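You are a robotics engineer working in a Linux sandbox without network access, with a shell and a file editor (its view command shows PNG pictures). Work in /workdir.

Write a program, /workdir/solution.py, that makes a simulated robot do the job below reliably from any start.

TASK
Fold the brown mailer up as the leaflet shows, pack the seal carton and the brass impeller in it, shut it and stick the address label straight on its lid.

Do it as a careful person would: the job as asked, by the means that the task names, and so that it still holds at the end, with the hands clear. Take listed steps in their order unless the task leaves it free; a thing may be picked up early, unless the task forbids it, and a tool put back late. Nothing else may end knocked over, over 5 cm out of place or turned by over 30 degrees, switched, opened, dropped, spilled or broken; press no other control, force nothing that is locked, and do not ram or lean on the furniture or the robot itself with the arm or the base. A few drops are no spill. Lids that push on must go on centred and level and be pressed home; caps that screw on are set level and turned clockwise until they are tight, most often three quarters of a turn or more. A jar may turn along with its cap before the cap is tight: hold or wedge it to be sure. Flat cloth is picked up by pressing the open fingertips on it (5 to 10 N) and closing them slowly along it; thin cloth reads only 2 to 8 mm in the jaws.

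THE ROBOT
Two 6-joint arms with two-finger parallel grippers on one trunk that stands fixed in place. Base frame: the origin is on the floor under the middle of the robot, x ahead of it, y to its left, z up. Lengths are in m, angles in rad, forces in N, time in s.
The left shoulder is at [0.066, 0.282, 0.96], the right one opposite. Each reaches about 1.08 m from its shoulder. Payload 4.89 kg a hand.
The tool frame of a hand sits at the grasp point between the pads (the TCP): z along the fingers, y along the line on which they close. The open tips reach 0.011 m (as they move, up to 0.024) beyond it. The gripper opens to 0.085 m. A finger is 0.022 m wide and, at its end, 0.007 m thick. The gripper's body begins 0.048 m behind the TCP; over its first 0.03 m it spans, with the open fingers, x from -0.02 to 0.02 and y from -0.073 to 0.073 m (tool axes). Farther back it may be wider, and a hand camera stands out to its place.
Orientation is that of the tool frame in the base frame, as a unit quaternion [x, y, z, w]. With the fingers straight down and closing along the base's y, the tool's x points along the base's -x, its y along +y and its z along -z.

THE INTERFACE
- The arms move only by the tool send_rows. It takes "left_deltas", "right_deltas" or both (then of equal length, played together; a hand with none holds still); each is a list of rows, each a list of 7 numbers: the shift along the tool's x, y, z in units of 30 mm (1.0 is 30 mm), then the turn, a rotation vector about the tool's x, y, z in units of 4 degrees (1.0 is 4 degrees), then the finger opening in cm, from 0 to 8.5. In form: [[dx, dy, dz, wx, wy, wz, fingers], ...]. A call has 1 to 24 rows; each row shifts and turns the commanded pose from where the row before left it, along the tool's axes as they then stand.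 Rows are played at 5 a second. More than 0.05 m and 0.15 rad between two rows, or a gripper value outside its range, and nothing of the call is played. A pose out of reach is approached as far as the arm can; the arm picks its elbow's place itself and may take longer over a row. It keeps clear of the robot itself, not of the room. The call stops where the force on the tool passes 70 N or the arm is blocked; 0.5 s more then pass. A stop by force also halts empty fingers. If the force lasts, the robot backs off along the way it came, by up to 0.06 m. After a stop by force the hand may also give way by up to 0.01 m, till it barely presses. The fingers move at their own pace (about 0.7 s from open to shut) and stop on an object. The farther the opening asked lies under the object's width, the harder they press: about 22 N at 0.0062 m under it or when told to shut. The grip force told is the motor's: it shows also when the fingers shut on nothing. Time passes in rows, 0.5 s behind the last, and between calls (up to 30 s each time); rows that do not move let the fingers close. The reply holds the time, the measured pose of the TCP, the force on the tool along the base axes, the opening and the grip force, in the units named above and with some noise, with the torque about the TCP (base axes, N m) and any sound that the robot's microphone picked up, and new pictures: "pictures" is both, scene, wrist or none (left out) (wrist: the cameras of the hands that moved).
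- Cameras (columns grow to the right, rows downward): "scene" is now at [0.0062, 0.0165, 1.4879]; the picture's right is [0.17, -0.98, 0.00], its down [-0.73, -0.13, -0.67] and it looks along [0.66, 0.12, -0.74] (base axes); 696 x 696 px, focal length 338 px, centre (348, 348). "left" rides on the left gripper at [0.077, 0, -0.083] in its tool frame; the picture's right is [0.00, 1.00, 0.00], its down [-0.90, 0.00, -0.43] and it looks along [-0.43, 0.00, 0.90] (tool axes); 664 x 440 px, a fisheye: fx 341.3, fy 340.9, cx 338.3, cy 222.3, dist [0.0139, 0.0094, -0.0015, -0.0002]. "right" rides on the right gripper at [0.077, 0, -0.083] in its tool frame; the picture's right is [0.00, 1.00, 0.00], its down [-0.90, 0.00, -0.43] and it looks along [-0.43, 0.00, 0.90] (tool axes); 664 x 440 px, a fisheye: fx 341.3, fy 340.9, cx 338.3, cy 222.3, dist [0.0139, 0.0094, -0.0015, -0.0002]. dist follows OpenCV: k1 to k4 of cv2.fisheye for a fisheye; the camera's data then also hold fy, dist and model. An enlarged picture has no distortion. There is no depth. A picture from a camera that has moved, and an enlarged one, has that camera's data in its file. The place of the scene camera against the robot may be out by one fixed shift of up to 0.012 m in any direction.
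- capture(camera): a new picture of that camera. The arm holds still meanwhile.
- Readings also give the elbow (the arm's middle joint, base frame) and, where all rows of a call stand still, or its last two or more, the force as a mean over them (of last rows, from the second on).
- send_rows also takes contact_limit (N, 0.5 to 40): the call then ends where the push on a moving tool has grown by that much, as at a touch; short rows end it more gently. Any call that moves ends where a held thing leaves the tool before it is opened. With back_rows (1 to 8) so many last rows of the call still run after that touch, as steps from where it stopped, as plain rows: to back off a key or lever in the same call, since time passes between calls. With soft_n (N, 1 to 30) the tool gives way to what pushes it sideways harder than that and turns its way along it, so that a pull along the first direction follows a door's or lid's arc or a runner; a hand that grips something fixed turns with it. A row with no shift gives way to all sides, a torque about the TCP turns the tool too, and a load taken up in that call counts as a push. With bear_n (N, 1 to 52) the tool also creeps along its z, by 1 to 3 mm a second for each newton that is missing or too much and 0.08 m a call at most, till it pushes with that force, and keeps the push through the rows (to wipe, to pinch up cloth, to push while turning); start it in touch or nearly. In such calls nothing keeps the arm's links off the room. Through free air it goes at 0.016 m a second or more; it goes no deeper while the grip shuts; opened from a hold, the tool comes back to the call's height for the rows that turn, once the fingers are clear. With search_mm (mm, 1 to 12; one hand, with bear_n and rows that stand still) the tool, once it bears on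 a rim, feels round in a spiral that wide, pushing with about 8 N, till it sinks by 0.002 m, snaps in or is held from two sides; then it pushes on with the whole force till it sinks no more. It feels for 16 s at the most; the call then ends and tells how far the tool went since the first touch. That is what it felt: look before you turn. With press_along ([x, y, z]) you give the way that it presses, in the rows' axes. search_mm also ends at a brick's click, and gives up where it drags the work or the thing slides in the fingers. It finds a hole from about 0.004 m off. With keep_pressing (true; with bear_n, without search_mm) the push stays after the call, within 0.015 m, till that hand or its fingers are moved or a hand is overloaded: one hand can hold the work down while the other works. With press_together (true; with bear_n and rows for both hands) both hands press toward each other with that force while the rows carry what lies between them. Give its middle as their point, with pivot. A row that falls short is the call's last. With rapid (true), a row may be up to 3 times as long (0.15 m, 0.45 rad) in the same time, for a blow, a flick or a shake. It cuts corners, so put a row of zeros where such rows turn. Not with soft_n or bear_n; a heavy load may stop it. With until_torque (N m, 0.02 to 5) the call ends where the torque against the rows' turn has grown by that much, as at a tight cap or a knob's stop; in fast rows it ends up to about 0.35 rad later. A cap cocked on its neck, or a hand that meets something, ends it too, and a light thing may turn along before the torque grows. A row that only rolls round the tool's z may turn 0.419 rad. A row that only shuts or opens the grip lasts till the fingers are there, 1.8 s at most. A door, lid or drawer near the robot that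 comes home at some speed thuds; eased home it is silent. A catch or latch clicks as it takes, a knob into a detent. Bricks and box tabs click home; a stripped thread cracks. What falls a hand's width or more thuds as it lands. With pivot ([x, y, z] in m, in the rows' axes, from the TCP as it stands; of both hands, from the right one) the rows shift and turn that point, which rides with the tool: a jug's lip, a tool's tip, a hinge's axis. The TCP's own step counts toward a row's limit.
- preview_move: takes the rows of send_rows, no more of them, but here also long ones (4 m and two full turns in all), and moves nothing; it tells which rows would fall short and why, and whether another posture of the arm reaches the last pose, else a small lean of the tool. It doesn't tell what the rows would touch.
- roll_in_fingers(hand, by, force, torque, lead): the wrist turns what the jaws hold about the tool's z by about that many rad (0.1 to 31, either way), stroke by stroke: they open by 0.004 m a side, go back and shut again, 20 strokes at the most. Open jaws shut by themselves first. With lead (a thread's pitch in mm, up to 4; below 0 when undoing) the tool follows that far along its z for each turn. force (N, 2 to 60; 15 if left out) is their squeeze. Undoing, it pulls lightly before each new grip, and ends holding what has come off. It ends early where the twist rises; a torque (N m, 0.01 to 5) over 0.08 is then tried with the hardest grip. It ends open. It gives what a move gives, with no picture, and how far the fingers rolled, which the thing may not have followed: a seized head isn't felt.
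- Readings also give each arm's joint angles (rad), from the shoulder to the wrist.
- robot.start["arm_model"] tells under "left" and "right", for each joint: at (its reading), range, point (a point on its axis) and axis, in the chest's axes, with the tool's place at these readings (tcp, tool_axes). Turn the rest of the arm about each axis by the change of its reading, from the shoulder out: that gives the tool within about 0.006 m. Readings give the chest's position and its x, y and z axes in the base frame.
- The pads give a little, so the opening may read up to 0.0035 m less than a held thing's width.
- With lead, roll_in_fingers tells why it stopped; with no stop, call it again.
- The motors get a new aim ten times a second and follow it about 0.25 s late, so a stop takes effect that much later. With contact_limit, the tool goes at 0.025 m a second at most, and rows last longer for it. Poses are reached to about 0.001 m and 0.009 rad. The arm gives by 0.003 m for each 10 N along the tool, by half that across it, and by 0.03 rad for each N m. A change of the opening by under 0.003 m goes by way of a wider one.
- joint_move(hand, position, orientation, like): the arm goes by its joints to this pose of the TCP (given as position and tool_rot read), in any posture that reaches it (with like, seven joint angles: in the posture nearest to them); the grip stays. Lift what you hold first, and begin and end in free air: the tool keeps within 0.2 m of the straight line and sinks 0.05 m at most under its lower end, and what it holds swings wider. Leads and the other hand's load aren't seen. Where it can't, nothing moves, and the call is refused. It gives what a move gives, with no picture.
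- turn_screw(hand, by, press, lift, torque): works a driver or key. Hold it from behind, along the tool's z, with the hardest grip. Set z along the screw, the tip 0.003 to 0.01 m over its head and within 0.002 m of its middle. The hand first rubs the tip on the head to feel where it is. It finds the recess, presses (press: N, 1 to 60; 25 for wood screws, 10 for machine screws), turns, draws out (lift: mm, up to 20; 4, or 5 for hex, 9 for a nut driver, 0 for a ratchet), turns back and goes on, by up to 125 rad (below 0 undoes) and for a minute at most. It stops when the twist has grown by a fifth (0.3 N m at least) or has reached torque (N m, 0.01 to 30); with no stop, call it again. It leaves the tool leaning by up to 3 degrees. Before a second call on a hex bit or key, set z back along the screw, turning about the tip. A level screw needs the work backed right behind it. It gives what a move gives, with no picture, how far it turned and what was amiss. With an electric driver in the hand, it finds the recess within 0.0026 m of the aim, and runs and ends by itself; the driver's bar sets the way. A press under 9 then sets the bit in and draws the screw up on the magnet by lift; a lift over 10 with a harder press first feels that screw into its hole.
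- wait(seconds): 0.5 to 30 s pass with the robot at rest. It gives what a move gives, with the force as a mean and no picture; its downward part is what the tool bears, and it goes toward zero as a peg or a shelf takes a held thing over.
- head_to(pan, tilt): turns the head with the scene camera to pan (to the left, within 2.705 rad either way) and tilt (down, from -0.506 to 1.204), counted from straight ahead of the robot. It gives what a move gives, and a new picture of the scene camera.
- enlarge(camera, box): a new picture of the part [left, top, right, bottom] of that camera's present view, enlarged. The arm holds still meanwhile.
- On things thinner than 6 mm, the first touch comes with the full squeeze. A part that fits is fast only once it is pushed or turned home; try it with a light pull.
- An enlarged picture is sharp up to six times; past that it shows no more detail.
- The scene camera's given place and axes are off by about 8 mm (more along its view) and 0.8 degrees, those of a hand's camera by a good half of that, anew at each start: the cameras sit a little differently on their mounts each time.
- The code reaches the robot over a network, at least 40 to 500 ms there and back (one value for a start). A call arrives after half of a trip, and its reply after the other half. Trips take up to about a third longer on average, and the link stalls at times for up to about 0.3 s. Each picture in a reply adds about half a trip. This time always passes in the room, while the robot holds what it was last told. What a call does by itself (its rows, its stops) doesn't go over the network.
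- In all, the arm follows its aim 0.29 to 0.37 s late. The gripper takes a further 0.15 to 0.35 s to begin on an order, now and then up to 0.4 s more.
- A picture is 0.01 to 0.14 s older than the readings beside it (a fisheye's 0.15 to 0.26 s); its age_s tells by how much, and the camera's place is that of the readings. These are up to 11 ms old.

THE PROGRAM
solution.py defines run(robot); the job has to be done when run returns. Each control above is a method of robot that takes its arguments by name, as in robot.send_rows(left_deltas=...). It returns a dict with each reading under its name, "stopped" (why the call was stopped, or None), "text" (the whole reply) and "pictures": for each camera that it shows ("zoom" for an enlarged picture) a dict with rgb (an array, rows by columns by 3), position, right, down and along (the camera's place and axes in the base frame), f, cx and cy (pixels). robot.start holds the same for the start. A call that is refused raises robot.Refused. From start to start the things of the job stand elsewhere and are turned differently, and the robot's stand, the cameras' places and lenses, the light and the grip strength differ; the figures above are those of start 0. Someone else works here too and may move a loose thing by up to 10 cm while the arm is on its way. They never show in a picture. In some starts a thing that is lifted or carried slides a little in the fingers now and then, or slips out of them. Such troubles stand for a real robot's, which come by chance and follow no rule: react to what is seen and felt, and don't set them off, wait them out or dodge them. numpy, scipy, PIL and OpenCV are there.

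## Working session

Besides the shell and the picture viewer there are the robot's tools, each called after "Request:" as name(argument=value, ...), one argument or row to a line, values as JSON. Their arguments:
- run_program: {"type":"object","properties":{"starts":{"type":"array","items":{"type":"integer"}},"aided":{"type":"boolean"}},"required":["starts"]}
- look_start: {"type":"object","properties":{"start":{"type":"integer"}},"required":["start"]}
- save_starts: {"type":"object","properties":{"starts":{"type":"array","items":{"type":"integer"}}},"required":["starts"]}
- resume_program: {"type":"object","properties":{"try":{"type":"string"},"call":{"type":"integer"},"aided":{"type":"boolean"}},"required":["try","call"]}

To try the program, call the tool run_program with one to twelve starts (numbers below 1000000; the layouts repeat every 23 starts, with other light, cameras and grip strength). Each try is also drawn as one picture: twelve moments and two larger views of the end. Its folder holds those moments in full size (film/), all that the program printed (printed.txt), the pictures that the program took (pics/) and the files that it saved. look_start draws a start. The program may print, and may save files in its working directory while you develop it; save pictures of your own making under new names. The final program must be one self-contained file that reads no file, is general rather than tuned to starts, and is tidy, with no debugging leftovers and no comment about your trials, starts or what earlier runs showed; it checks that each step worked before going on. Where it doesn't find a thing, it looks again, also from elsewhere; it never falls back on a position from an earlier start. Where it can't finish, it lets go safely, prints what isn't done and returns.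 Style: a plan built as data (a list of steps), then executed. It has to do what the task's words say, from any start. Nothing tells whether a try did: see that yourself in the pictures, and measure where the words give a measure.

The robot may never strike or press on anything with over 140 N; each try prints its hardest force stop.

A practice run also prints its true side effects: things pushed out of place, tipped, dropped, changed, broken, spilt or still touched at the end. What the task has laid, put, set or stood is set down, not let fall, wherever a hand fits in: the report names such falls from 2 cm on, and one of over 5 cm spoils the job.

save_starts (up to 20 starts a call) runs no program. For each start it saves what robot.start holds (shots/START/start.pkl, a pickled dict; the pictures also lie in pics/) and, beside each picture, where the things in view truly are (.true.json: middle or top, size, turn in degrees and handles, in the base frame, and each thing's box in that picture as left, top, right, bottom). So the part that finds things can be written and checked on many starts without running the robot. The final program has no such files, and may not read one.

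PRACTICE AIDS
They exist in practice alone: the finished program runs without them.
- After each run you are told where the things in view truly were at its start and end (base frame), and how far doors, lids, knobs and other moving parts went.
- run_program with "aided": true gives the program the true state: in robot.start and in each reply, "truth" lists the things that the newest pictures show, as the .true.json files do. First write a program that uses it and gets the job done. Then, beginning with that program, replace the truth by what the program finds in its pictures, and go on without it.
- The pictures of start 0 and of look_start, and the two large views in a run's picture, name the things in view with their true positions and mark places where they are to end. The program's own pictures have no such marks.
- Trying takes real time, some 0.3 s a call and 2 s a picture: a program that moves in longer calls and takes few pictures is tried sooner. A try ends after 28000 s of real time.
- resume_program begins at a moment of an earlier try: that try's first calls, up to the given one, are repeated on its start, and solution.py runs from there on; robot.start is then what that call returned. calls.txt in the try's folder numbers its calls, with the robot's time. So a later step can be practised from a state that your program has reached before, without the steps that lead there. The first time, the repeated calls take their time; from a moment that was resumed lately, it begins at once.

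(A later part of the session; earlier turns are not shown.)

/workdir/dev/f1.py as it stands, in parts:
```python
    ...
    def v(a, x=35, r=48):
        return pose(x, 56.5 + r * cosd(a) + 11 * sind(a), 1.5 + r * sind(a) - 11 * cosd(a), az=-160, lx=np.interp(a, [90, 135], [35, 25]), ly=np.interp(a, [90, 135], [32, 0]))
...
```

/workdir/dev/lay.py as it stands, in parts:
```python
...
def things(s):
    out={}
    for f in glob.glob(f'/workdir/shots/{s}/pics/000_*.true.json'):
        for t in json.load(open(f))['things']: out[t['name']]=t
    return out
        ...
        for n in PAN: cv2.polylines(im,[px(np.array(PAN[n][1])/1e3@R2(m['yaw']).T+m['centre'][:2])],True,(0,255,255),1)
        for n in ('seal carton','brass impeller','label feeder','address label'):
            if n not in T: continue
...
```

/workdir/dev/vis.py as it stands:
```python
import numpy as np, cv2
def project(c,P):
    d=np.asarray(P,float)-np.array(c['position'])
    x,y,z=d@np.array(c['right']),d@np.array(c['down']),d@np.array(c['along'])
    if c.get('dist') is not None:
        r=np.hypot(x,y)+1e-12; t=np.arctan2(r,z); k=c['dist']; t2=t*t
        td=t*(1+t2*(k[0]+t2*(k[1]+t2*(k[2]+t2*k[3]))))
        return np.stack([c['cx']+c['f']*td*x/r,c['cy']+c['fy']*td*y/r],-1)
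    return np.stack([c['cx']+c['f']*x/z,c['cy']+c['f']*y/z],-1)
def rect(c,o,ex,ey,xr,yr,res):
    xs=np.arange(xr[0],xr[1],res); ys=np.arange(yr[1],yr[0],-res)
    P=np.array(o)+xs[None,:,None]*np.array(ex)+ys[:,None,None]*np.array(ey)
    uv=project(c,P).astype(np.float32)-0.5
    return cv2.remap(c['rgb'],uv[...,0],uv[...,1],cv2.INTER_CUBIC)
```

```bash
cd /workdir; cat dev/rep.py; cat dev/kin.py; cat dev/loc.py; cat dev/mont.py
```

```text
"""My own rough model of the cell, for designing motions offline."""
import numpy as np, mujoco, cv2, sys
from scipy.spatial import ConvexHull
from kin import *
T=1.5
import os
MARGIN=' margin="0.005" gap="0.005"' if int(mujoco.__version__.split('.')[1])<9 else ' gap="0.005"'
def mir(P): return [(-x,y) for x,y in P]
def box(x0,x1,y0,y1): return [(x0,y0),(x1,y0),(x1,y1),(x0,y1)]
EAR=[(89.9,59.3),(139,59.3),(141.7,62),(141.7,101),(119,115),(89.9,117)]
WING=[(81.8,121.5),(99,128),(118,143),(134.3,168),(134.3,204),(81.8,222)]
TUCK=[(-77,229),(77,229),(77,268),(72,279),(61,284),(-61,284),(-72,279),(-77,268)]
PAN={'floor':(None,box(-93.2,93.2,-56.5,56.5),None,None,0),
 'front wall':('floor',box(-89.9,89.9,-119.4,-56.5),(0,-56.5),(-1,0),180),
 'back wall':('floor',box(-89.9,89.9,56.5,119.4),(0,56.5),(1,0),180),
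 'lid':('back wall',box(-81.8,81.8,119.4,229),(0,119.4),(1,0),164),
 'tuck flap':('lid',TUCK,(0,229),(1,0),154)}
for n,s in (('right',1),('left',-1)):
    f=(lambda P:P) if s>0 else mir
    PAN[n+' front ear']=('front wall',f([(x,-y) for x,y in EAR]),(s*89.9,-88),(0,-s),58)
    PAN[n+' back ear']=('back wall',f(EAR),(s*89.9,88),(0,-s),58)
    PAN[n+' lid wing']=('lid',f(WING),(s*81.8,172),(0,-s),100)
    PAN[n+' outer wall']=('floor',f(box(93.2,156.3,-57.8,57.8)),(s*93.2,0),(0,-s),113)
    PAN[n+' wall top']=(n+' outer wall',f(box(156.3,163.2,-54.5,54.5)),(s*156.3,0),(0,-s),109)
    PAN[n+' inner wall']=(n+' wall top',f([(163.2,-54),(223.3,-51),(223.3,51),(163.2,54)]),(s*163.2,0),(0,-s),108)
def build(o,yaw,edge,mu_pad,mu_tab,mu_card,items,limit):
    assets=[]
    def mesh(name,V):
        assets.append(f'<mesh name="{name}" vertex="'+' '.join('%.5f'%v for v in np.ravel(V))+'"/>')
    def panel(n):
        par,P,piv,ax,L=PAN[n]; k=n.replace(' ','_')
        mesh(k,[(x/1e3,y/1e3,z/1e3) for x,y in P for z in (-T,T)])
        j='<freejoint name="floor"/>' if par is None else f'<joint name="{k}" pos="{piv[0]/1e3} {piv[1]/1e3} 0" axis="{ax[0]} {ax[1]} 0" range="-100 {limit}" stiffness="1" damping="{L*5e-5}" armature="{L*4e-7}" frictionloss="{L*1.2e-4}" solimpfriction="0.999 0.9999 0.001" solreffriction="0.004 1" solreflimit="0.004 1"/>'
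        pos=f'pos="{o[0]} {o[1]} {0.7415}" euler="0 0 {yaw}"' if par is None else ''
        Q=np.array(P)/1e3; c=(Q.max(0)+Q.min(0))/2; z=(Q.max(0)-Q.min(0))/2
        shape=f'type="box" pos="{c[0]} {c[1]} 0" size="{z[0]} {z[1]} {T/1e3}"' if len(P)==4 and 'inner' not in n else f'type="mesh" mesh="{k}"'
        return f'<body name="{k}" {pos}>{j}<geom name="{k}" {shape} density="170" contype="2" conaffinity="7" friction="{mu_card}" rgba=".75 .6 .42 1"/>'+''.join(panel(c) for c in PAN if PAN[c][0]==n)+'</body>'
    blank=panel('floor')
    def prism(name,P,w): mesh(name,[(x/1e3,y/1e3,z/1e3) for y,z in P for x in (-w,w)]); return f'type="mesh" mesh="{name}"'
    hands=acts=eqs=''
    for h in ('left','right'):
        G='contype="4" conaffinity="10" priority="2" mass="0.01"'+MARGIN
        D=G+' friction="0.5" rgba=".3 .3 .33 1"'
        fing=''
        for s in (1,-1):
            k=f'{h}{s}'; m=lambda P:[(s*y,z) for y,z in P]
            fing+=f'''<body pos="0 {s*0.0132} -0.078" gravcomp="1"><joint name="a{k}" axis="{s} 0 0" range="-2 47" armature="0.002" damping="0.15"/>
            <geom name="link{k}" {prism('l'+k,m([(-6,0),(0,-6),(6,-3),(42,41),(37,50),(31,46)]),19.5)} {D}/>
            <body pos="0 {s*0.037} 0.044" gravcomp="1"><joint name="b{k}" axis="{-s} 0 0" armature="0.002"/>
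            <geom name="pad{k}" type="box" size="0.011 0.0035 0.01875" pos="0 {s*-0.0042} 0.0257" {G} friction="{mu_pad}" rgba=".6 .6 .65 1"/>
            <geom name="back{k}" {prism('f'+k,m([(-1,5),(5,5),(5,35),(2,38),(-1,38)]),7.5)} {D}/>
            <geom name="knuckle{k}" {prism('k'+k,m([(-6,-4),(-6,6),(5,6),(21,-1),(24,-7),(19,-13)]),13.5)} {D}/></body></body>
            <body pos="0 {s*0.0306} -0.084" gravcomp="1"><joint name="c{k}" axis="{s} 0 0" armature="0.002"/>
            <body pos="0 {s*0.0315} -0.0037" gravcomp="1"><joint name="d{k}" axis="{-s} 0 0" armature="0.002"/>
            <geom name="coupler{k}" {prism('c'+k,m([(-6,0),(0,-6),(6,0),(12,47),(6,53),(0,47)]),17.5)} {D}/></body><inertial pos="0 0 0" mass="0.01" diaginertia="1e-5 1e-5 1e-5"/></body>'''
            E='solref="0.004 1" solimp="0.99 0.999 0.001"'
            eqs+=f'<joint joint1="b{k}" joint2="a{k}" {E}/><joint joint1="c{k}" joint2="a{k}" {E}/><joint joint1="d{k}" joint2="a{k}" polycoef="0 0.01 0 0 0" {E}/>'
        eqs+=f'<joint joint1="a{h}1" joint2="a{h}-1" {E}/>'
        hands+=f'''<body name="m{h}" mocap="true"><site name="m{h}"/></body><body name="{h}" gravcomp="1"><freejoint name="{h}"/><site name="{h}"/>
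        <inertial pos="0 0 0" mass="3" diaginertia="0.03 0.03 0.03"/>
        <geom name="barrel{h}" type="cylinder" size="0.038 0.09" pos="0 0 -0.193" {D}/>
        <geom name="palm{h}" {prism('p'+h,[(-15,-48),(15,-48),(42,-85),(37,-104),(-37,-104),(-42,-85)],12)} {D}/>
        <geom name="sbox{h}" type="box" size="0.0125 0.022 0.019" pos="-0.0425 0 -0.103" {D}/>
        <geom name="cam{h}" type="box" size="0.013 0.013 0.013" pos="0.083 0 -0.101" euler="0 -25 0" {D}/>
        <geom name="stalk{h}" type="box" size="0.022 0.005 0.005" pos="0.054 0 -0.114" euler="0 -25 0" {D}/>{fing}</body>'''
        acts+=f'<position name="g{h}" joint="a{h}1" kp="22" forcerange="-2.4 2.4"/>'
    its=''
    for n,(x,y,a) in items.items():
        g={'seal carton':'type="box" size="0.036 0.024 0.0095" mass="0.04" rgba=".9 .5 .1 1"','brass impeller':'type="cylinder" size="0.026 0.009" mass="0.12" rgba=".8 .7 .1 1"'}[n]
        its+=f'<body name="{n}" pos="{x} {y} 0.7496" euler="0 0 {a}"><freejoint/><geom name="{n}" {g} contype="2" conaffinity="7" friction="0.5"/></body>'
    return f'''<mujoco><option timestep="0.002" jacobian="sparse" tolerance="1e-7" iterations="30" integrator="implicitfast" cone="elliptic" impratio="50" noslip_iterations="0"><flag multiccd="enable"/></option>
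    <default><geom solref="0.004 1" solimp="0.97 0.995 0.0005"/></default><asset>{''.join(assets)}</asset>
    <worldbody><geom name="top" type="box" size="0.3 0.6 0.015" pos="{edge+0.3} 0.05 0.725" contype="8" conaffinity="2" priority="1" friction="{mu_tab}" rgba=".3 .5 .42 1"/><geom name="table" type="plane" size="2 2 1" pos="0 0 0.74" contype="0" conaffinity="0" priority="1" friction="{mu_tab}"/>
    {blank}{its}{hands}</worldbody><equality>{eqs}</equality><actuator>{acts}</actuator></mujoco>'''
def gap2a(g): return np.arcsin(0.037/0.0575)-np.arcsin((0.037-(0.085-g)/2)/0.0575)
def a2gap(a): return 0.085-2*(0.037-0.0575*np.sin(np.arcsin(0.037/0.0575)-a))
HS=('left','right')
class Refused(Exception): pass
class Robot:
    Refused=Refused
    def __init__(s,o=(0.7241,0.1012),yaw=-103.1,edge=0.6,seed=0,mu_pad=0.6,mu_tab=0.5,mu_card=0.45,items={},limit=179,back=(0.48,9),slop=0.0005,start=0):
        s.m=m=mujoco.MjModel.from_xml_string(build(o,yaw,edge,mu_pad,mu_tab,mu_card,items,limit)); s.d=d=mujoco.MjData(m)
        s.rng=np.random.default_rng(seed); s.K,st=load(start); s.items=items; s.back=back; s.slop=slop
        s.names=[n for n in PAN if n!='floor']; J=[m.joint(n.replace(' ','_')) for n in s.names]
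        s.qa=np.array([j.qposadr[0] for j in J]); s.ji=np.array([j.id for j in J]); s.L=np.array([PAN[n][4] for n in s.names])/180
        s.mx=np.zeros(len(J)); s.rest=np.zeros(len(J)); s.latched={}
        s.cmd={};s.aim={};s.g={};s.gq={};s.keep={};s.F={};s.M={};s.hist={};s.play={};s.Ff={}
        for h in HS:
            p,R=s.K[h].tcp.copy(),s.K[h].R0.copy(); s.cmd[h]=[p,R]; s.aim[h]=[p.copy(),R.copy()]; s.g[h]=0.085; s.gq[h]=0.085; s.play[h]=p.copy()
            a=m.joint(h).qposadr[0]; d.qpos[a:a+3]=p; d.qpos[a+3:a+7]=np.roll(Rot.from_matrix(R).as_quat(),1); s.F[h]=np.zeros(3); s.M[h]=np.zeros(3); s.Ff[h]=np.zeros(3)
            s.hist[h]=[(p.copy(),R.copy())]*10
        s.hb={h:m.body(h).id for h in HS}; s.hv={h:m.joint(h).dofadr[0] for h in HS}
        for h in HS: m.dof_damping[s.hv[h]:s.hv[h]+3]=300; m.dof_damping[s.hv[h]+3:s.hv[h]+6]=1.8
        mujoco.mj_forward(m,d); s.tick(0.1); s.calls=0; s.peak=0; s.warned=set(); s.frames=[]; s.film=None; s.touch={}
        s.start=s.reply(None); s.start['arm_model']=st['arm_model']; s.start['pictures']={}
    def creases(s):
        m,d=s.m,s.d; q=np.degrees(d.qpos[s.qa]); s.mx=np.maximum(s.mx,np.abs(q))
        s.cr=getattr(s,'cr',0*q); s.cr=s.cr+(1-s.cr)*(np.abs(q)>np.maximum(20,0.93*s.mx))*0.01/5
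        sb=np.maximum(12,np.minimum(s.mx,(s.back[0]-0.08*s.cr)*s.mx+s.back[1]))
        My=np.interp(s.mx,[0,45,100],[0.23,0.23,0.16])*s.L*(1-0.15*s.cr)
        s.rest=np.clip(s.rest,q-sb,q+sb); m.jnt_stiffness[s.ji]=My/np.radians(sb); m.qpos_spring[s.qa]=np.radians(s.rest)
        fl=m.body('floor').id; Rf=d.xmat[fl].reshape(3,3); d.qfrc_applied[:]=0
        for n,sg in (('right',1),('left',-1)):
            b=m.body(n+'_inner_wall').id; p=d.xpos[b]+d.xmat[b].reshape(3,3)@[sg*0.2245,0,0]; l=Rf.T@(p-d.xpos[fl])
            if n not in s.latched and abs(sg*l[0]-0.0863)<0.0015 and l[2]<0.0045:
                s.latched[n]=d.time; s.sound='click'
                for k in (' outer wall',' wall top',' inner wall'):
                    i=s.names.index(n+k); m.jnt_range[s.ji[i]]=np.radians([89,90.5])
    def pose(s,h): return s.d.xpos[s.hb[h]].copy(),s.d.xmat[s.hb[h]].reshape(3,3).copy()
    def tick(s,dur=0.02):
        m,d=s.m,s.d
        for _ in range(int(round(dur/0.02))):
            for h in HS:
                s.hist[h]=s.hist[h][1:]+[(s.cmd[h][0].copy(),s.cmd[h][1].copy())]; p,R=s.hist[h][2]
                s.play[h]=np.clip(s.play[h],p-s.slop,p+s.slop)
                s.aim[h][0]=s.aim[h][0]+0.18*(s.play[h]-s.aim[h][0]); D=s.aim[h][1].T@R; s.aim[h][1]=s.aim[h][1]@rv(0.09*np.array([D[2,1]-D[1,2],D[0,2]-D[2,0],D[1,0]-D[0,1]]))
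                tg=s.g[h] if s.g[h]>0 else -0.007
                s.gq[h]+=np.clip(tg-s.gq[h],-0.0024,0.0024); d.ctrl[m.actuator('g'+h).id]=gap2a(s.gq[h])
            for _ in range(2):
                s.creases()
                for h in HS:
                    p,R=s.pose(h); f=R@((R.T@(s.aim[h][0]-p))*[5000,5000,3300]); D=s.aim[h][1]@R.T; t=33*0.5*np.array([D[2,1]-D[1,2],D[0,2]-D[2,0],D[1,0]-D[0,1]])
                    d.xfrc_applied[s.hb[h]]=np.r_[f,t]; v=d.qvel[s.hv[h]:s.hv[h]+3]
                    s.F[h]=-(f-300*v); s.M[h]=-t
                mujoco.mj_step(m,d,5)
            for h in HS: s.Ff[h]+=0.35*(s.F[h]-s.Ff[h])
            if getattr(s,'touch',None) is not None:
                k=(m.geom_contype[d.contact.geom]==4).any(1)
                for (g1,g2),dist in zip(d.contact.geom[k],d.contact.dist[k]):
                    if m.geom_contype[g1]!=4: g1,g2=g2,g1
                    a,b=m.geom(g1).name,m.geom(g2).name
                    a=a.replace('left','L').replace('right','R').replace('-1','').replace('1','').replace('back','pad')+'>'+(''.join(w[0] for w in b.split('_')).upper() if '_' in b else b)
                    s.touch[a]=min(s.touch.get(a,9),max(0,dist*1000))
    def angles(s): return dict(zip(s.names,np.degrees(s.d.qpos[s.qa])))
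    def truth(s):
        d,m=s.d,s.m; out=[]
        for n,b in [('brown mailer','floor')]+[(n,n) for n in s.items]:
            i=m.body(b).id; R=d.xmat[i].reshape(3,3)
            out.append(dict(name=n,centre=list(d.xpos[i]),yaw=np.degrees(np.arctan2(R[1,0],R[0,0])),tilt=round(np.degrees(np.arccos(min(1,R[2,2]))))))
        return out+[dict(name='brown mailer '+n,now=a) for n,a in s.angles().items()]
    def reply(s,stop,text=''):
        r={'stopped':stop,'time_s':s.d.time,'truth':s.truth(),'pictures':{},'text':text+'time_s'}
        if getattr(s,'sound',None): r['sound']=s.sound; r['text']+='\nheard: '+s.sound; s.sound=None
        for h in HS:
            p,R=s.pose(h); r[h+'_position']=list(p); r[h+'_tool_rot']=list(Rot.from_matrix(R).as_quat())
            r[h+'_contact_force']=list(s.Ff[h]+s.rng.normal(0,0.55,3)); r[h+'_mean force']=list(s.Ff[h]+s.rng.normal(0,0.15,3)); r[h+'_moment']=list(s.M[h])
            r[h+'_finger_gap']=max(0,a2gap(s.d.joint(f'a{h}1').qpos[0])); r[h+'_joint angles']=list(np.insert(s.K[h].q,2,0))
        return r
    def check(s):
        for h in HS:
            k=s.K[h]; k.q,e=k.ik(*s.cmd[h])
            if e>0.001 and (s.calls,h) not in s.warned: s.warned.add((s.calls,h)); print('  REACH',h,s.cmd[h][0].round(3),k.q.round(2),'%.3f'%e)
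        C={h:s.K[h].caps(s.K[h].q) for h in HS}
        c=min(segd(a,b,c,d)-r-q+0.015*(i>4 or j>4) for i,(a,b,r) in enumerate(C['left']) for j,(c,d,q) in enumerate(C['right']))
        if c<0.03 and (s.calls,'c') not in s.warned: s.warned.add((s.calls,'c')); print('  ARMS CLOSE %.3f'%c)
        for h in HS:
            lo=min(min(a[2],b[2])-r if max(a[0],b[0])>0.50 else 1 for a,b,r in C[h][:4])
            if lo<0.80 and (s.calls,'t') not in s.warned: s.warned.add((s.calls,'t')); print('  ARM LOW',h,'%.3f'%lo)
    def send_rows(s,left_deltas=None,right_deltas=None,contact_limit=None,bear_n=None,press_along=None,keep_pressing=False,pictures=None,press_together=False):
        rows={h:np.array(r,float) for h,r in zip(HS,(left_deltas,right_deltas)) if r is not None}; s.calls+=1
        for r in rows.values():
            assert 1<=len(r)<=24 and np.linalg.norm(r[:,:3],axis=1).max()*0.03<=0.0501 and r[:,6].min()>=0 and r[:,6].max()<=8.5
            assert all(np.linalg.norm(x[3:6])*np.radians(4)<=(0.419 if not np.any(x[:5]) else 0.1501) for x in r)
        for h in rows: s.keep.pop(h,None)
        s.tick(0.12); F0={h:s.Ff[h].copy() for h in HS}; stop=None
        for i in range(len(next(iter(rows.values())))):
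            n=10
            if contact_limit: n=max(10,int(max(np.linalg.norm(r[i,:3])*0.03 for r in rows.values())/0.025/0.02))
            if all(not np.any(r[i,:6]) for r in rows.values()): n=max(n,int(max(abs(r[i,6]/100-s.g[h]) for h,r in rows.items())/0.0024+10*any(abs(r[i,6]/100-s.g[h])>1e-4 for h,r in rows.items())))
            dp={h:s.cmd[h][1]@r[i,:3]*0.03/n for h,r in rows.items()}
            for j in range(n):
                for h,r in rows.items():
                    s.g[h]=r[i,6]/100; s.cmd[h][0]=s.cmd[h][0]+dp[h]; s.cmd[h][1]=s.cmd[h][1]@rv(np.radians(4)*r[i,3:6]/n)
                    if bear_n:
                        u=s.cmd[h][1]@(np.array(press_along) if press_along else [0,0,1.]); miss=bear_n+s.Ff[h]@u
                        s.cmd[h][0]=s.cmd[h][0]+u*np.clip(miss*0.0009,-0.016,0.016)*0.02
                s.tick()
                for h in HS:
                    s.peak=max(s.peak,np.linalg.norm(s.Ff[h]))
                    if np.linalg.norm(s.Ff[h])>70: stop=f'stopped ({h} hand): the force on the tool passed its limit'
                    if contact_limit and h in rows and np.any(dp[h]) and -(s.Ff[h]-F0[h])@dp[h]/np.linalg.norm(dp[h])>contact_limit: stop=f'stopped ({h} hand): the force on the tool changed by as much as was asked'
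                if stop: break
            s.check()
            if stop: break
        if stop:
            for h in HS:
                if h not in s.keep or 'limit' in stop: s.cmd[h][0]=s.pose(h)[0]+0; s.hist[h]=[(s.cmd[h][0].copy(),s.cmd[h][1].copy())]*10; s.aim[h][0]=s.cmd[h][0].copy()
        s.tick(0.5); r=None
        if bear_n:
            for h in rows:
                if keep_pressing: s.keep[h]=1
                else:
                    u=s.cmd[h][1]@(np.array(press_along) if press_along else [0,0,1.]); r=s.reply(stop); s.cmd[h][0]=s.cmd[h][0]-u*((s.cmd[h][0]-s.pose(h)[0])@u)*0.7
        r=r or s.reply(stop); s.tick(0.12); return r
    def wait(s,seconds): s.tick(seconds); return s.reply(None)
    def __getstate__(s): return dict(s.__dict__)
    def polys(s):
        m,d=s.m,s.d
        if not hasattr(s,'faces'):
            s.faces=[]
                z=m.geom_size[g]; t=m.geom_type[g]
                if t==0: continue
                if t==7: i=m.geom_dataid[g]; V=m.mesh_vert[m.mesh_vertadr[i]:m.mesh_vertadr[i]+m.mesh_vertnum[i]].astype(float)
                elif t==6: V=np.array([(a,b,c) for a in (-1,1) for b in (-1,1) for c in (-1,1)])*z
                else: V=np.array([(z[0]*np.cos(a),z[0]*np.sin(a),c*z[1]) for a in np.arange(14)*np.pi/7 for c in (-1,1)])
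                for e in np.unique(ConvexHull(V).equations.round(4),axis=0):
                    P=V[np.abs(V@e[:3]+e[3])<1.5e-4]
                    if len(P)>2: s.faces.append((g,P,e[:3]))
        for g,P,n in s.faces:
            R=d.geom_xmat[g].reshape(3,3); yield P@R.T+d.geom_xpos[g],R@n,m.geom_rgba[g]
    def draw(s,c,az=180,el=35,S=440,width=0.44):
        a,e=np.radians([az,el]); v=np.array([np.cos(a)*np.cos(e),np.sin(a)*np.cos(e),np.sin(e)]); r=np.array([-np.sin(a),np.cos(a),0]); u=np.cross(v,r); k=S/width
        im=np.full((S,S,3),235,np.uint8); Z=np.full((S,S),-9.); yy,xx=np.mgrid[:S,:S]
        for P,n,col in s.polys():
            if n@v<0.01: continue
            Q=P-c; uv=cv2.convexHull(np.c_[S/2+k*Q@r,S/2-k*Q@u].round().astype(np.int32))
            x,y,w,h=cv2.boundingRect(uv); x0,y0,x1,y1=max(x,0),max(y,0),min(x+w,S),min(y+h,S)
            if x0>=x1 or y0>=y1: continue
            M=np.zeros((y1-y0,x1-x0),np.uint8); cv2.fillConvexPoly(M,uv-[x0,y0],1); cv2.polylines(M,[uv-[x0,y0]],True,2)
            z=np.clip((Q[0]@n-(xx[y0:y1,x0:x1]-S/2)/k*(r@n)+(yy[y0:y1,x0:x1]-S/2)/k*(u@n))/(n@v),(Q@v).min(),(Q@v).max())
            ok=(M>0)&(z>Z[y0:y1,x0:x1]); Z[y0:y1,x0:x1][ok]=z[ok]; cc=255*col[2::-1]*(0.7+0.3*n@[-0.5,0.3,0.8])
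            im[y0:y1,x0:x1][ok&(M==1)]=cc; im[y0:y1,x0:x1][ok&(M==2)]=cc*0.5
        return im
    def shot(s,name,c,**k):
        im=s.draw(np.array(c),**k); cv2.putText(im,name,(4,18),0,0.6,(0,0,200),2); s.frames.append(im)
    def save(s,f='/tmp/a.png',cols=4,pick=None):
        ims=[s.frames[i] for i in pick if i<len(s.frames)] if pick else list(s.frames); cols=min(cols,len(ims))
        while len(ims)%cols: ims.append(np.zeros_like(ims[0]))
        cv2.imwrite(f,np.vstack([np.hstack(ims[i:i+cols]) for i in range(0,len(ims),cols)]))
import numpy as np, pickle
from scipy.spatial.transform import Rotation as Rot
def rv(v):
    t=np.linalg.norm(v)
    if t<1e-12: return np.eye(3)
    k=np.array(v)/t; K=np.array([[0,-k[2],k[1]],[k[2],0,-k[0]],[-k[1],k[0],0]])
    return np.eye(3)+np.sin(t)*K+(1-np.cos(t))*K@K
def logr(R): return Rot.from_matrix(R).as_rotvec()
class Kin:
    def __init__(s,m,chest=(0,0,0.96)):
        I=[0,1,3,4,5,6]
        s.at=np.array(m['at'])[I]; s.rng=np.array(m['range'])[I]; s.pt=np.array(m['point'])[I]+chest
        s.ax=np.array(m['axis'])[I]; s.ax/=np.linalg.norm(s.ax,axis=1)[:,None]
        s.tcp=np.array(m['tcp'])+chest; s.R0=Rot.from_matrix(np.array(m['tool_axes']).T).as_matrix(); s.q=s.at.copy()
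    def fk(s,q):
        R=np.eye(3); t=np.zeros(3); P=[];A=[]
        for i in range(6):
            P.append(R@s.pt[i]+t); A.append(R@s.ax[i])
            Ri=rv(s.ax[i]*(q[i]-s.at[i])); t=t+R@(s.pt[i]-Ri@s.pt[i]); R=R@Ri
        return R@s.tcp+t,R@s.R0,np.array(P),np.array(A)
    def ik(s,p,R,q=None,it=40):
        q=(s.q if q is None else q).copy()
        for _ in range(it):
            pp,RR,P,A=s.fk(q); e=np.r_[p-pp,0.3*logr(R@RR.T)]
            if np.linalg.norm(e)<2e-5: break
            J=np.r_[np.cross(A,pp-P).T,0.3*A.T]
            dq=J.T@np.linalg.solve(J@J.T+1e-4*np.eye(6),e); dq*=min(1,0.3/max(1e-9,np.abs(dq).max()))
            q=np.clip(q+dq,s.rng[:,0],s.rng[:,1])
        return q,np.linalg.norm(e)
    def caps(s,q):
        "capsules of forearm, wrists and the tool's barrel"
        p,R,P,A=s.fk(q); z=R[:,2]; W=P[5]-z*0.1
        n=P[4]-P[3]; n/=np.linalg.norm(n); a=W-P[4]; a/=np.linalg.norm(a); cam=p+R@[0.083,0,-0.101]
        return [(P[2],P[3],0.04),(P[3]-n*0.02,P[3]+n*0.12,0.04),(P[4]-a*0.01,P[4]+a*0.11,0.04),(W-z*0.02,W+z*0.06,0.04),(W,p-z*0.125,0.04),(p-z*0.103,cam,0.018),(p-z*0.064-R[:,1]*0.052,p-z*0.064+R[:,1]*0.052,0.02)]
def segd(a,b,c,d):
    t=np.linspace(0,1,15)[:,None]; X=a+t*(b-a); v=d-c; u=np.clip((X-c)@v/(v@v),0,1)[:,None]
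    return np.linalg.norm(X-c-u*v,axis=1).min()
def load(start=0):
    d=pickle.load(open(f'/workdir/shots/{start}/start.pkl','rb'))
    return {h:Kin(d['arm_model'][h]) for h in ('left','right')},d
import sys,pickle,os; sys.path.insert(0,'/workdir/dev')
import rep
src=''.join(open('/workdir/dev/'+f).read() for f in ['core.py','dbg.py']+sys.argv[1].split('+'))
ns={}; exec(compile(src,'x','exec'),ns)
a=sys.argv[2] if len(sys.argv)>2 else ''
if a.startswith('@'):
    r=pickle.load(open('/tmp/%s.pkl'%a[1:],'rb')); r.frames=[]; m=r.start['arm_model']; r.start=r.reply(None); r.start['arm_model']=m; r.peak=0
else: r=rep.Robot(**eval('dict(%s)'%a))
ns['ARG']=os.environ.get('A','')
try: ns['run'](r)
finally:
    print('peak %.0f N, %d calls, %.0f s'%(r.peak,r.calls,r.d.time))
    if r.frames: r.save(pick=eval(sys.argv[3]) if len(sys.argv)>3 and sys.argv[3] else None)
    if os.environ.get('SAVE'): r.frames=[]; pickle.dump(r,open('/tmp/%s.pkl'%os.environ['SAVE'],'wb'))
import sys,glob,cv2,numpy as np
d=sorted(glob.glob('/workdir/runs/*'))[-1] if sys.argv[1]=='-' else glob.glob('/workdir/runs/'+sys.argv[1]+'*')[0]
fs=sorted(glob.glob(d+'/s[0-9]*.png'))
if len(sys.argv)>2 and sys.argv[2]!='all': fs=[d+'/s%02d.png'%int(i) for i in sys.argv[2].split(',')]
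n=len(fs); cols=min(n,2 if n==4 else 3 if n<=9 else 4); S=int(sys.argv[3]) if len(sys.argv)>3 else min(696,1400//cols)
ims=[cv2.resize(cv2.imread(f),(S,S),interpolation=cv2.INTER_AREA) for f in fs]
while len(ims)%cols: ims.append(np.zeros_like(ims[0]))
cv2.imwrite('/tmp/a.png',np.vstack([np.hstack(ims[i:i+cols]) for i in range(0,len(ims),cols)])); print(d,n)
```

```bash
cd /workdir; python3 dev/lay.py > /tmp/lay.txt; cat /tmp/lay.txt | sed 's/brown ma/M/;s/seal car/C/;s/brass im/I/;s/label fe/F/' | tr -d "'" ; ls runs | tail -5
```

```text
0 (M, [0.724, 0.101], -103.0) (C, [0.834, -0.19], -50.0) (I, [0.728, -0.191], 21.0) (F, [0.891, 0.387], -76.0)
1 (M, [0.743, 0.005], -83.0) (C, [0.834, -0.328], -110.0) (I, [0.967, -0.136], 139.0) (F, [0.723, 0.353], -89.0)
2 (M, [0.758, 0.015], -73.0) (C, [0.905, -0.262], -24.0) (I, [0.919, -0.128], 53.0)
3 (M, [0.81, 0.042], 32.0) (C, [0.847, -0.25], 97.0) (I, [0.933, -0.304], -60.0)
4 (M, [0.745, 0.057], -92.0) (C, [0.825, -0.208], -134.0) (I, [0.919, -0.165], 149.0) (F, [0.798, 0.407], -110.0)
5 (M, [0.69, 0.036], -89.0) (C, [0.965, -0.21], -89.0) (I, [0.783, -0.242], 85.0) (F, [0.922, 0.284], -57.0)
6 (M, [0.746, 0.055], -87.0) (C, [0.942, -0.162], -74.0) (I, [0.843, -0.25], -80.0)
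7 (M, [0.718, 0.066], -94.0) (C, [0.766, -0.3], 39.0) (I, [0.911, -0.233], 105.0)
8 (M, [0.759, -0.02], -110.0) (C, [0.713, -0.35], -28.0) (I, [0.877, -0.265], -136.0)
9 (M, [0.729, 0.074], -101.0) (C, [0.762, -0.312], -167.0) (I, [0.876, -0.177], 13.0) (F, [0.892, 0.349], -105.0)
10 (M, [0.782, 0.18], -55.0) (C, [0.758, -0.165], 72.0) (I, [0.938, -0.155], -57.0) (F, [0.783, 0.487], -100.0)
11 (M, [0.725, 0.133], -55.0) (C, [0.802, -0.185], 27.0) (I, [0.66, -0.09], 131.0) (F, [0.858, 0.487], -95.0)
12 (M, [0.741, -0.012], -84.0) (C, [0.832, -0.349], -5.0) (I, [0.912, -0.222], 125.0)
13 (M, [0.827, 0.164], 139.0) (C, [0.842, -0.196], 149.0) (I, [0.948, -0.096], 114.0) (F, [0.931, 0.45], -68.0)
14 (M, [0.763, 0.099], -108.0) (C, [0.73, -0.261], 135.0) (I, [0.88, -0.184], -67.0) (F, [0.805, 0.454], -66.0)
15 (M, [0.867, -0.032], 124.0) (C, [0.655, -0.312], 140.0) (I, [0.822, -0.3], -78.0)
16 (M, [0.796, 0.183], -87.0) (C, [0.688, -0.203], 128.0) (I, [0.876, -0.124], 170.0)
17 (M, [0.731, 0.057], -77.0) (C, [0.959, -0.168], -59.0) (I, [0.749, -0.253], -168.0)
18 (M, [0.758, 0.025], -73.0) (C, [0.719, -0.257], 97.0) (I, [0.966, -0.206], 147.0)
19 (M, [0.742, 0.029], -86.0) (C, [0.746, -0.303], 97.0) (I, [0.874, -0.303], 55.0)
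042_start0
042_start4
043_start8
043_start9
044_start0
```

View /tmp/a.png

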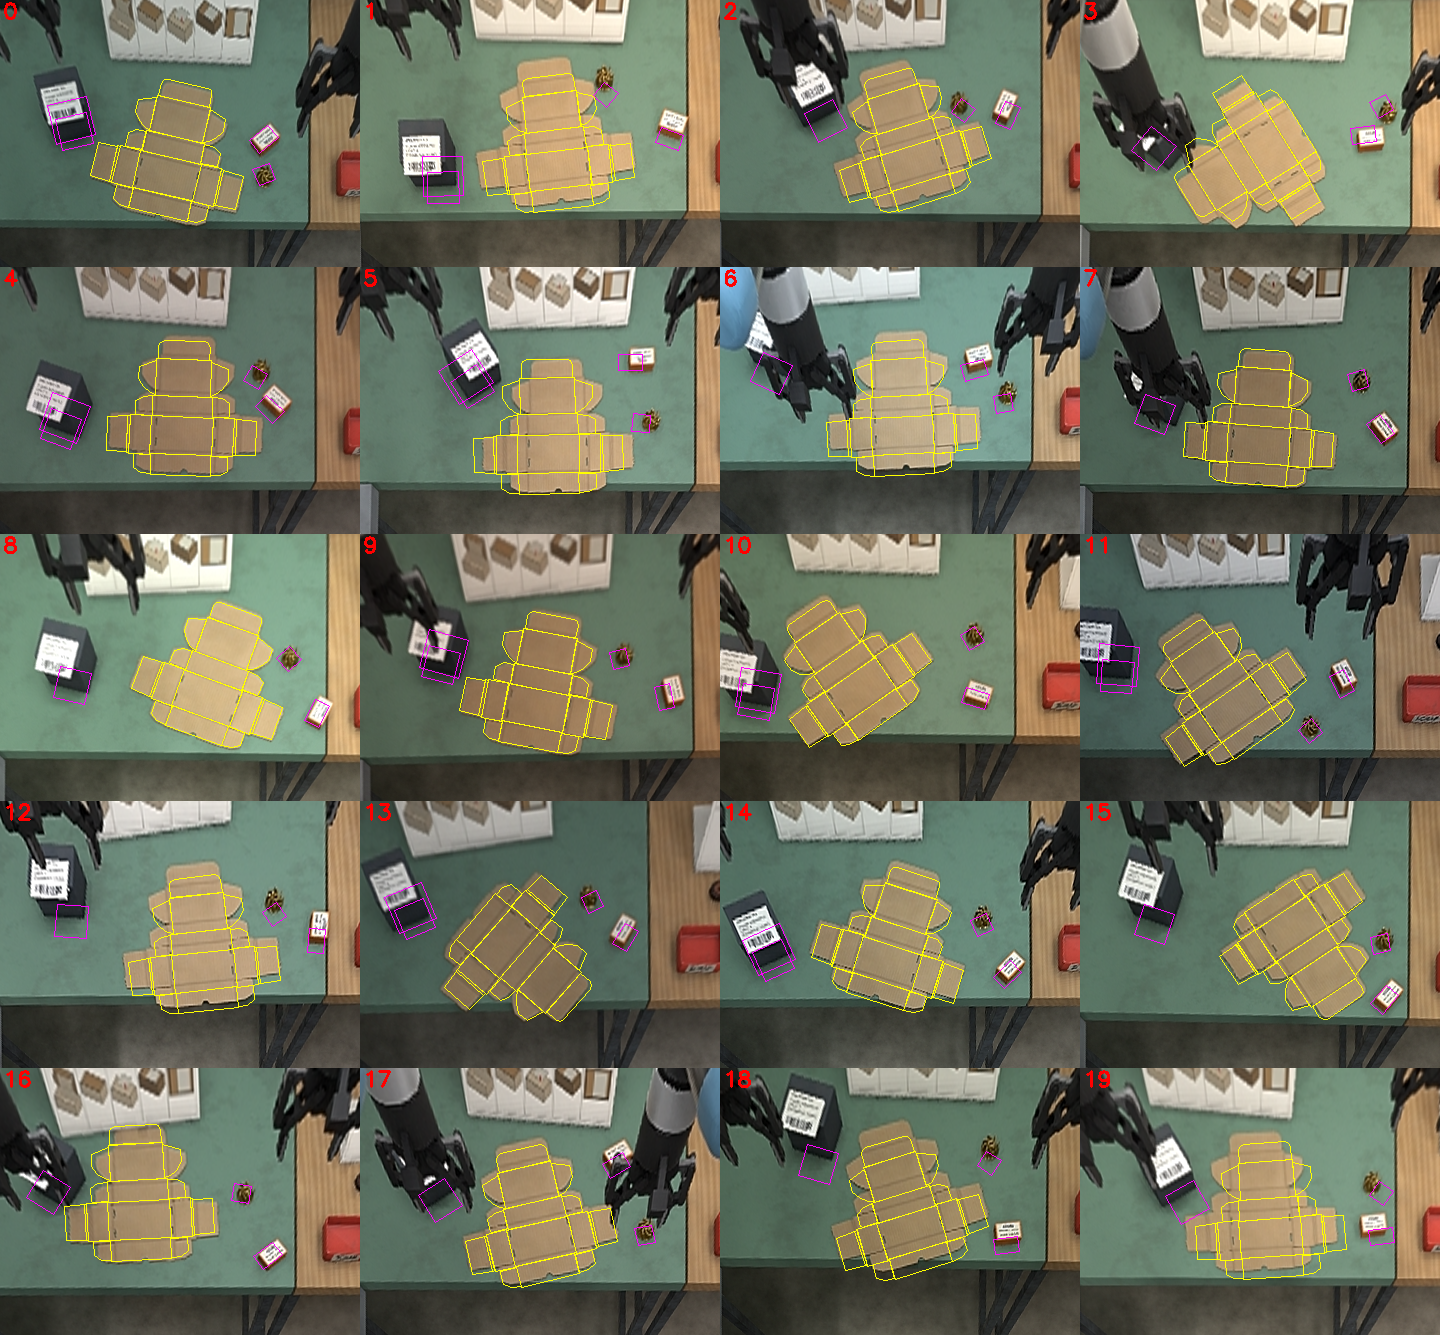

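```bash
cd /workdir; ls runs/026_start0/pics | tr '\n' ' ' | cut -c1-700; echo; ls runs/029_start0/pics | tr '\n' ' '| cut -c1-400; echo; python3 - <<'E'
import cv2,numpy as np,glob,json
fs=sorted(glob.glob('runs/026_start0/pics/*zoom.png'))
ims=[cv2.imread(fs[i]) for i in (0,2,5,len(fs)-1)]
cv2.imwrite('/tmp/a.png',np.vstack([np.hstack(ims[:2]),np.hstack(ims[2:])]))
import sys; sys.path.insert(0,'dev')
from lay import things
for s in (0,3,6,9): print([(k[13:],v.get('now')) for k,v in things(s).items() if 'now' in v and abs(v['now'])>0.2])
print(things(0)['seal carton'],things(0)['brass impeller'])
E
```

```text
100_zoom.json 100_zoom.png 101_scene.json 101_scene.png 102_zoom.json 102_zoom.png 109_zoom.json 109_zoom.png 112_zoom.json 112_zoom.png 124_zoom.json 124_zoom.png 

127_zoom.json 127_zoom.png 128_scene.json 128_scene.png 129_zoom.json 129_zoom.png 134_zoom.json 134_zoom.png 135_scene.json 135_scene.png 144_zoom.json 144_zoom.png 146_zoom.json 146_zoom.png 157_zoom.json 157_zoom.png 161_zoom.json 161_zoom.png 166_zoom.json 166_zoom.png 172_zoom.json 172_zoom.png 179_zoom.json 179_zoom.png 183_zoom.json 183_zoom.png 187_zoom.json 187_zoom.png 191_zoom.json 191_
Traceback (most recent call last):
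  File "<stdin>", line 3, in <module>
IndexError: list index out of range
```

View /tmp/a.png

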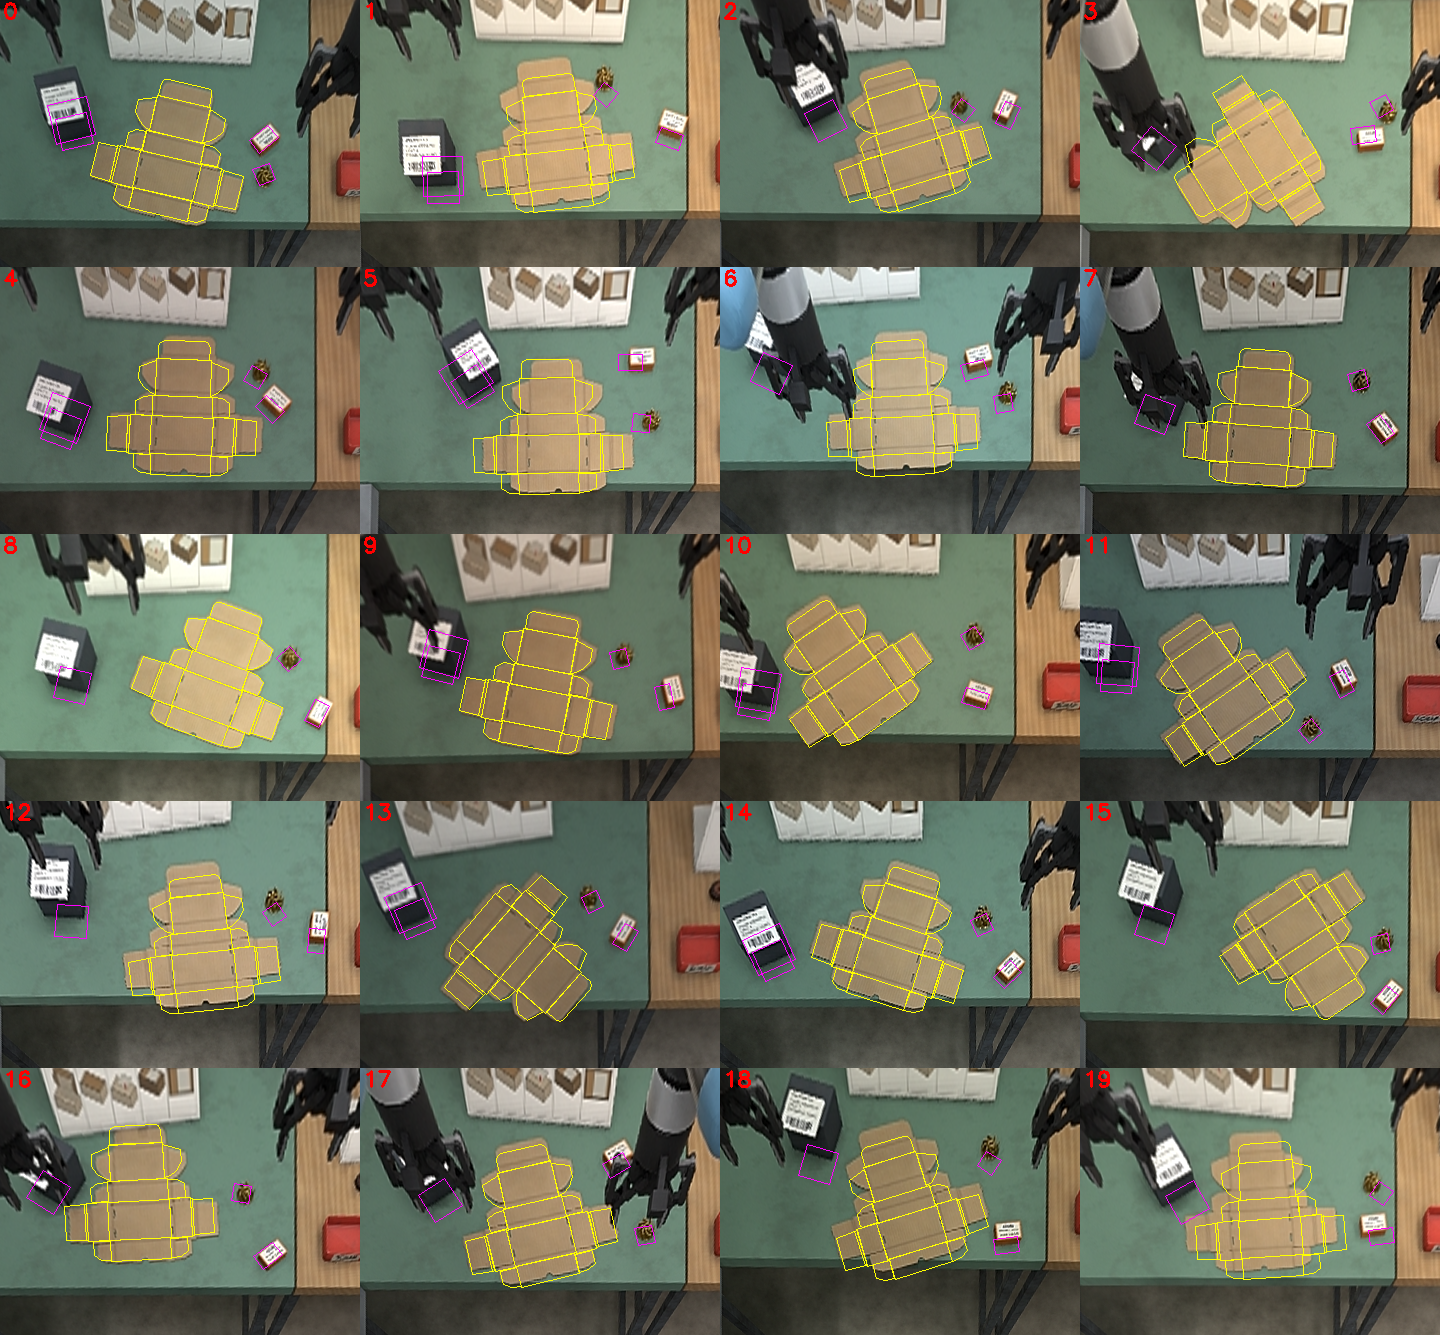

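```bash
cd /workdir; for d in runs/0[1-3]*; do echo -n "$(basename $d):$(ls $d/pics 2>/dev/null| grep -c zoom.png)/$(ls $d/pics | grep zoom.png | head -1 | cut -c1-3) "; done; echo; python3 - <<'E'
import sys; sys.path.insert(0,'dev')
from lay import things
for s in (0,3,6,9): print([(k[13:],v.get('now')) for k,v in things(s).items() if 'now' in v and abs(v['now'])>0.2])
print(things(0)['seal carton'],things(0)['brass impeller'])
E
```

```text
010_start0:23/010 011_start0:13/007 012_start0:14/008 013_start0:1/011 014_start0:21/047 015_start0:21/007 016_start0:2/034 017_start0:15/007 018_start0:13/010 019_start0:19/007 020_start0:5/082 021_start0:4/083 022_start0:3/083 023_start0:3/083 024_start0:3/083 025_start0:3/083 026_start0:5/100 027_start0:3/126 028_start0:3/127 029_start0:20/127 030_start0:6/202 031_start0:1/164 032_start0:17/164 033_start0:8/230 034_start0:9/001 035_start0:20/199 036_start0:2/006 036_start12:2/006 036_start7:2/006 036_start9:1/006 037_start0:1/029 037_start12:1/019 037_start7:1/024 037_start9:2/011 038_start0:0/ 038_start12:1/020 038_start7:0/ 038_start9:0/ 039_start0:0/ 039_start4:0/ 039_start7:0/ 039_start8:0/ 039_start9:0/ 
[]
[]
[]
[]
{'name': 'seal carton', 'centre': [0.834, -0.19, 0.749], 'size': [0.072, 0.048, 0.019], 'yaw': -50.0, 'tilt': 0, 'foot_top_z': [0.74, 0.759], 'box': [32, 239, 70, 287]} {'name': 'brass impeller', 'centre': [0.728, -0.191, 0.749], 'size': [0.052, 0.052, 0.018], 'yaw': 21.0, 'tilt': 0, 'foot_top_z': [0.74, 0.757], 'box': [16, 188, 45, 222]}
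```

```bash
cd /workdir; python3 - <<'E'
import cv2,numpy as np,glob,json
fs=sorted(glob.glob('runs/019_start0/pics/*zoom.png'))
gs=sorted(glob.glob('runs/029_start0/pics/*zoom.png'))
ims=[cv2.imread(f) for f in (fs[0],fs[6],fs[10],gs[8])]
cv2.imwrite('/tmp/a.png',np.vstack([np.hstack(ims[:2]),np.hstack(ims[2:])]))
E
```

```text
(no output)
```

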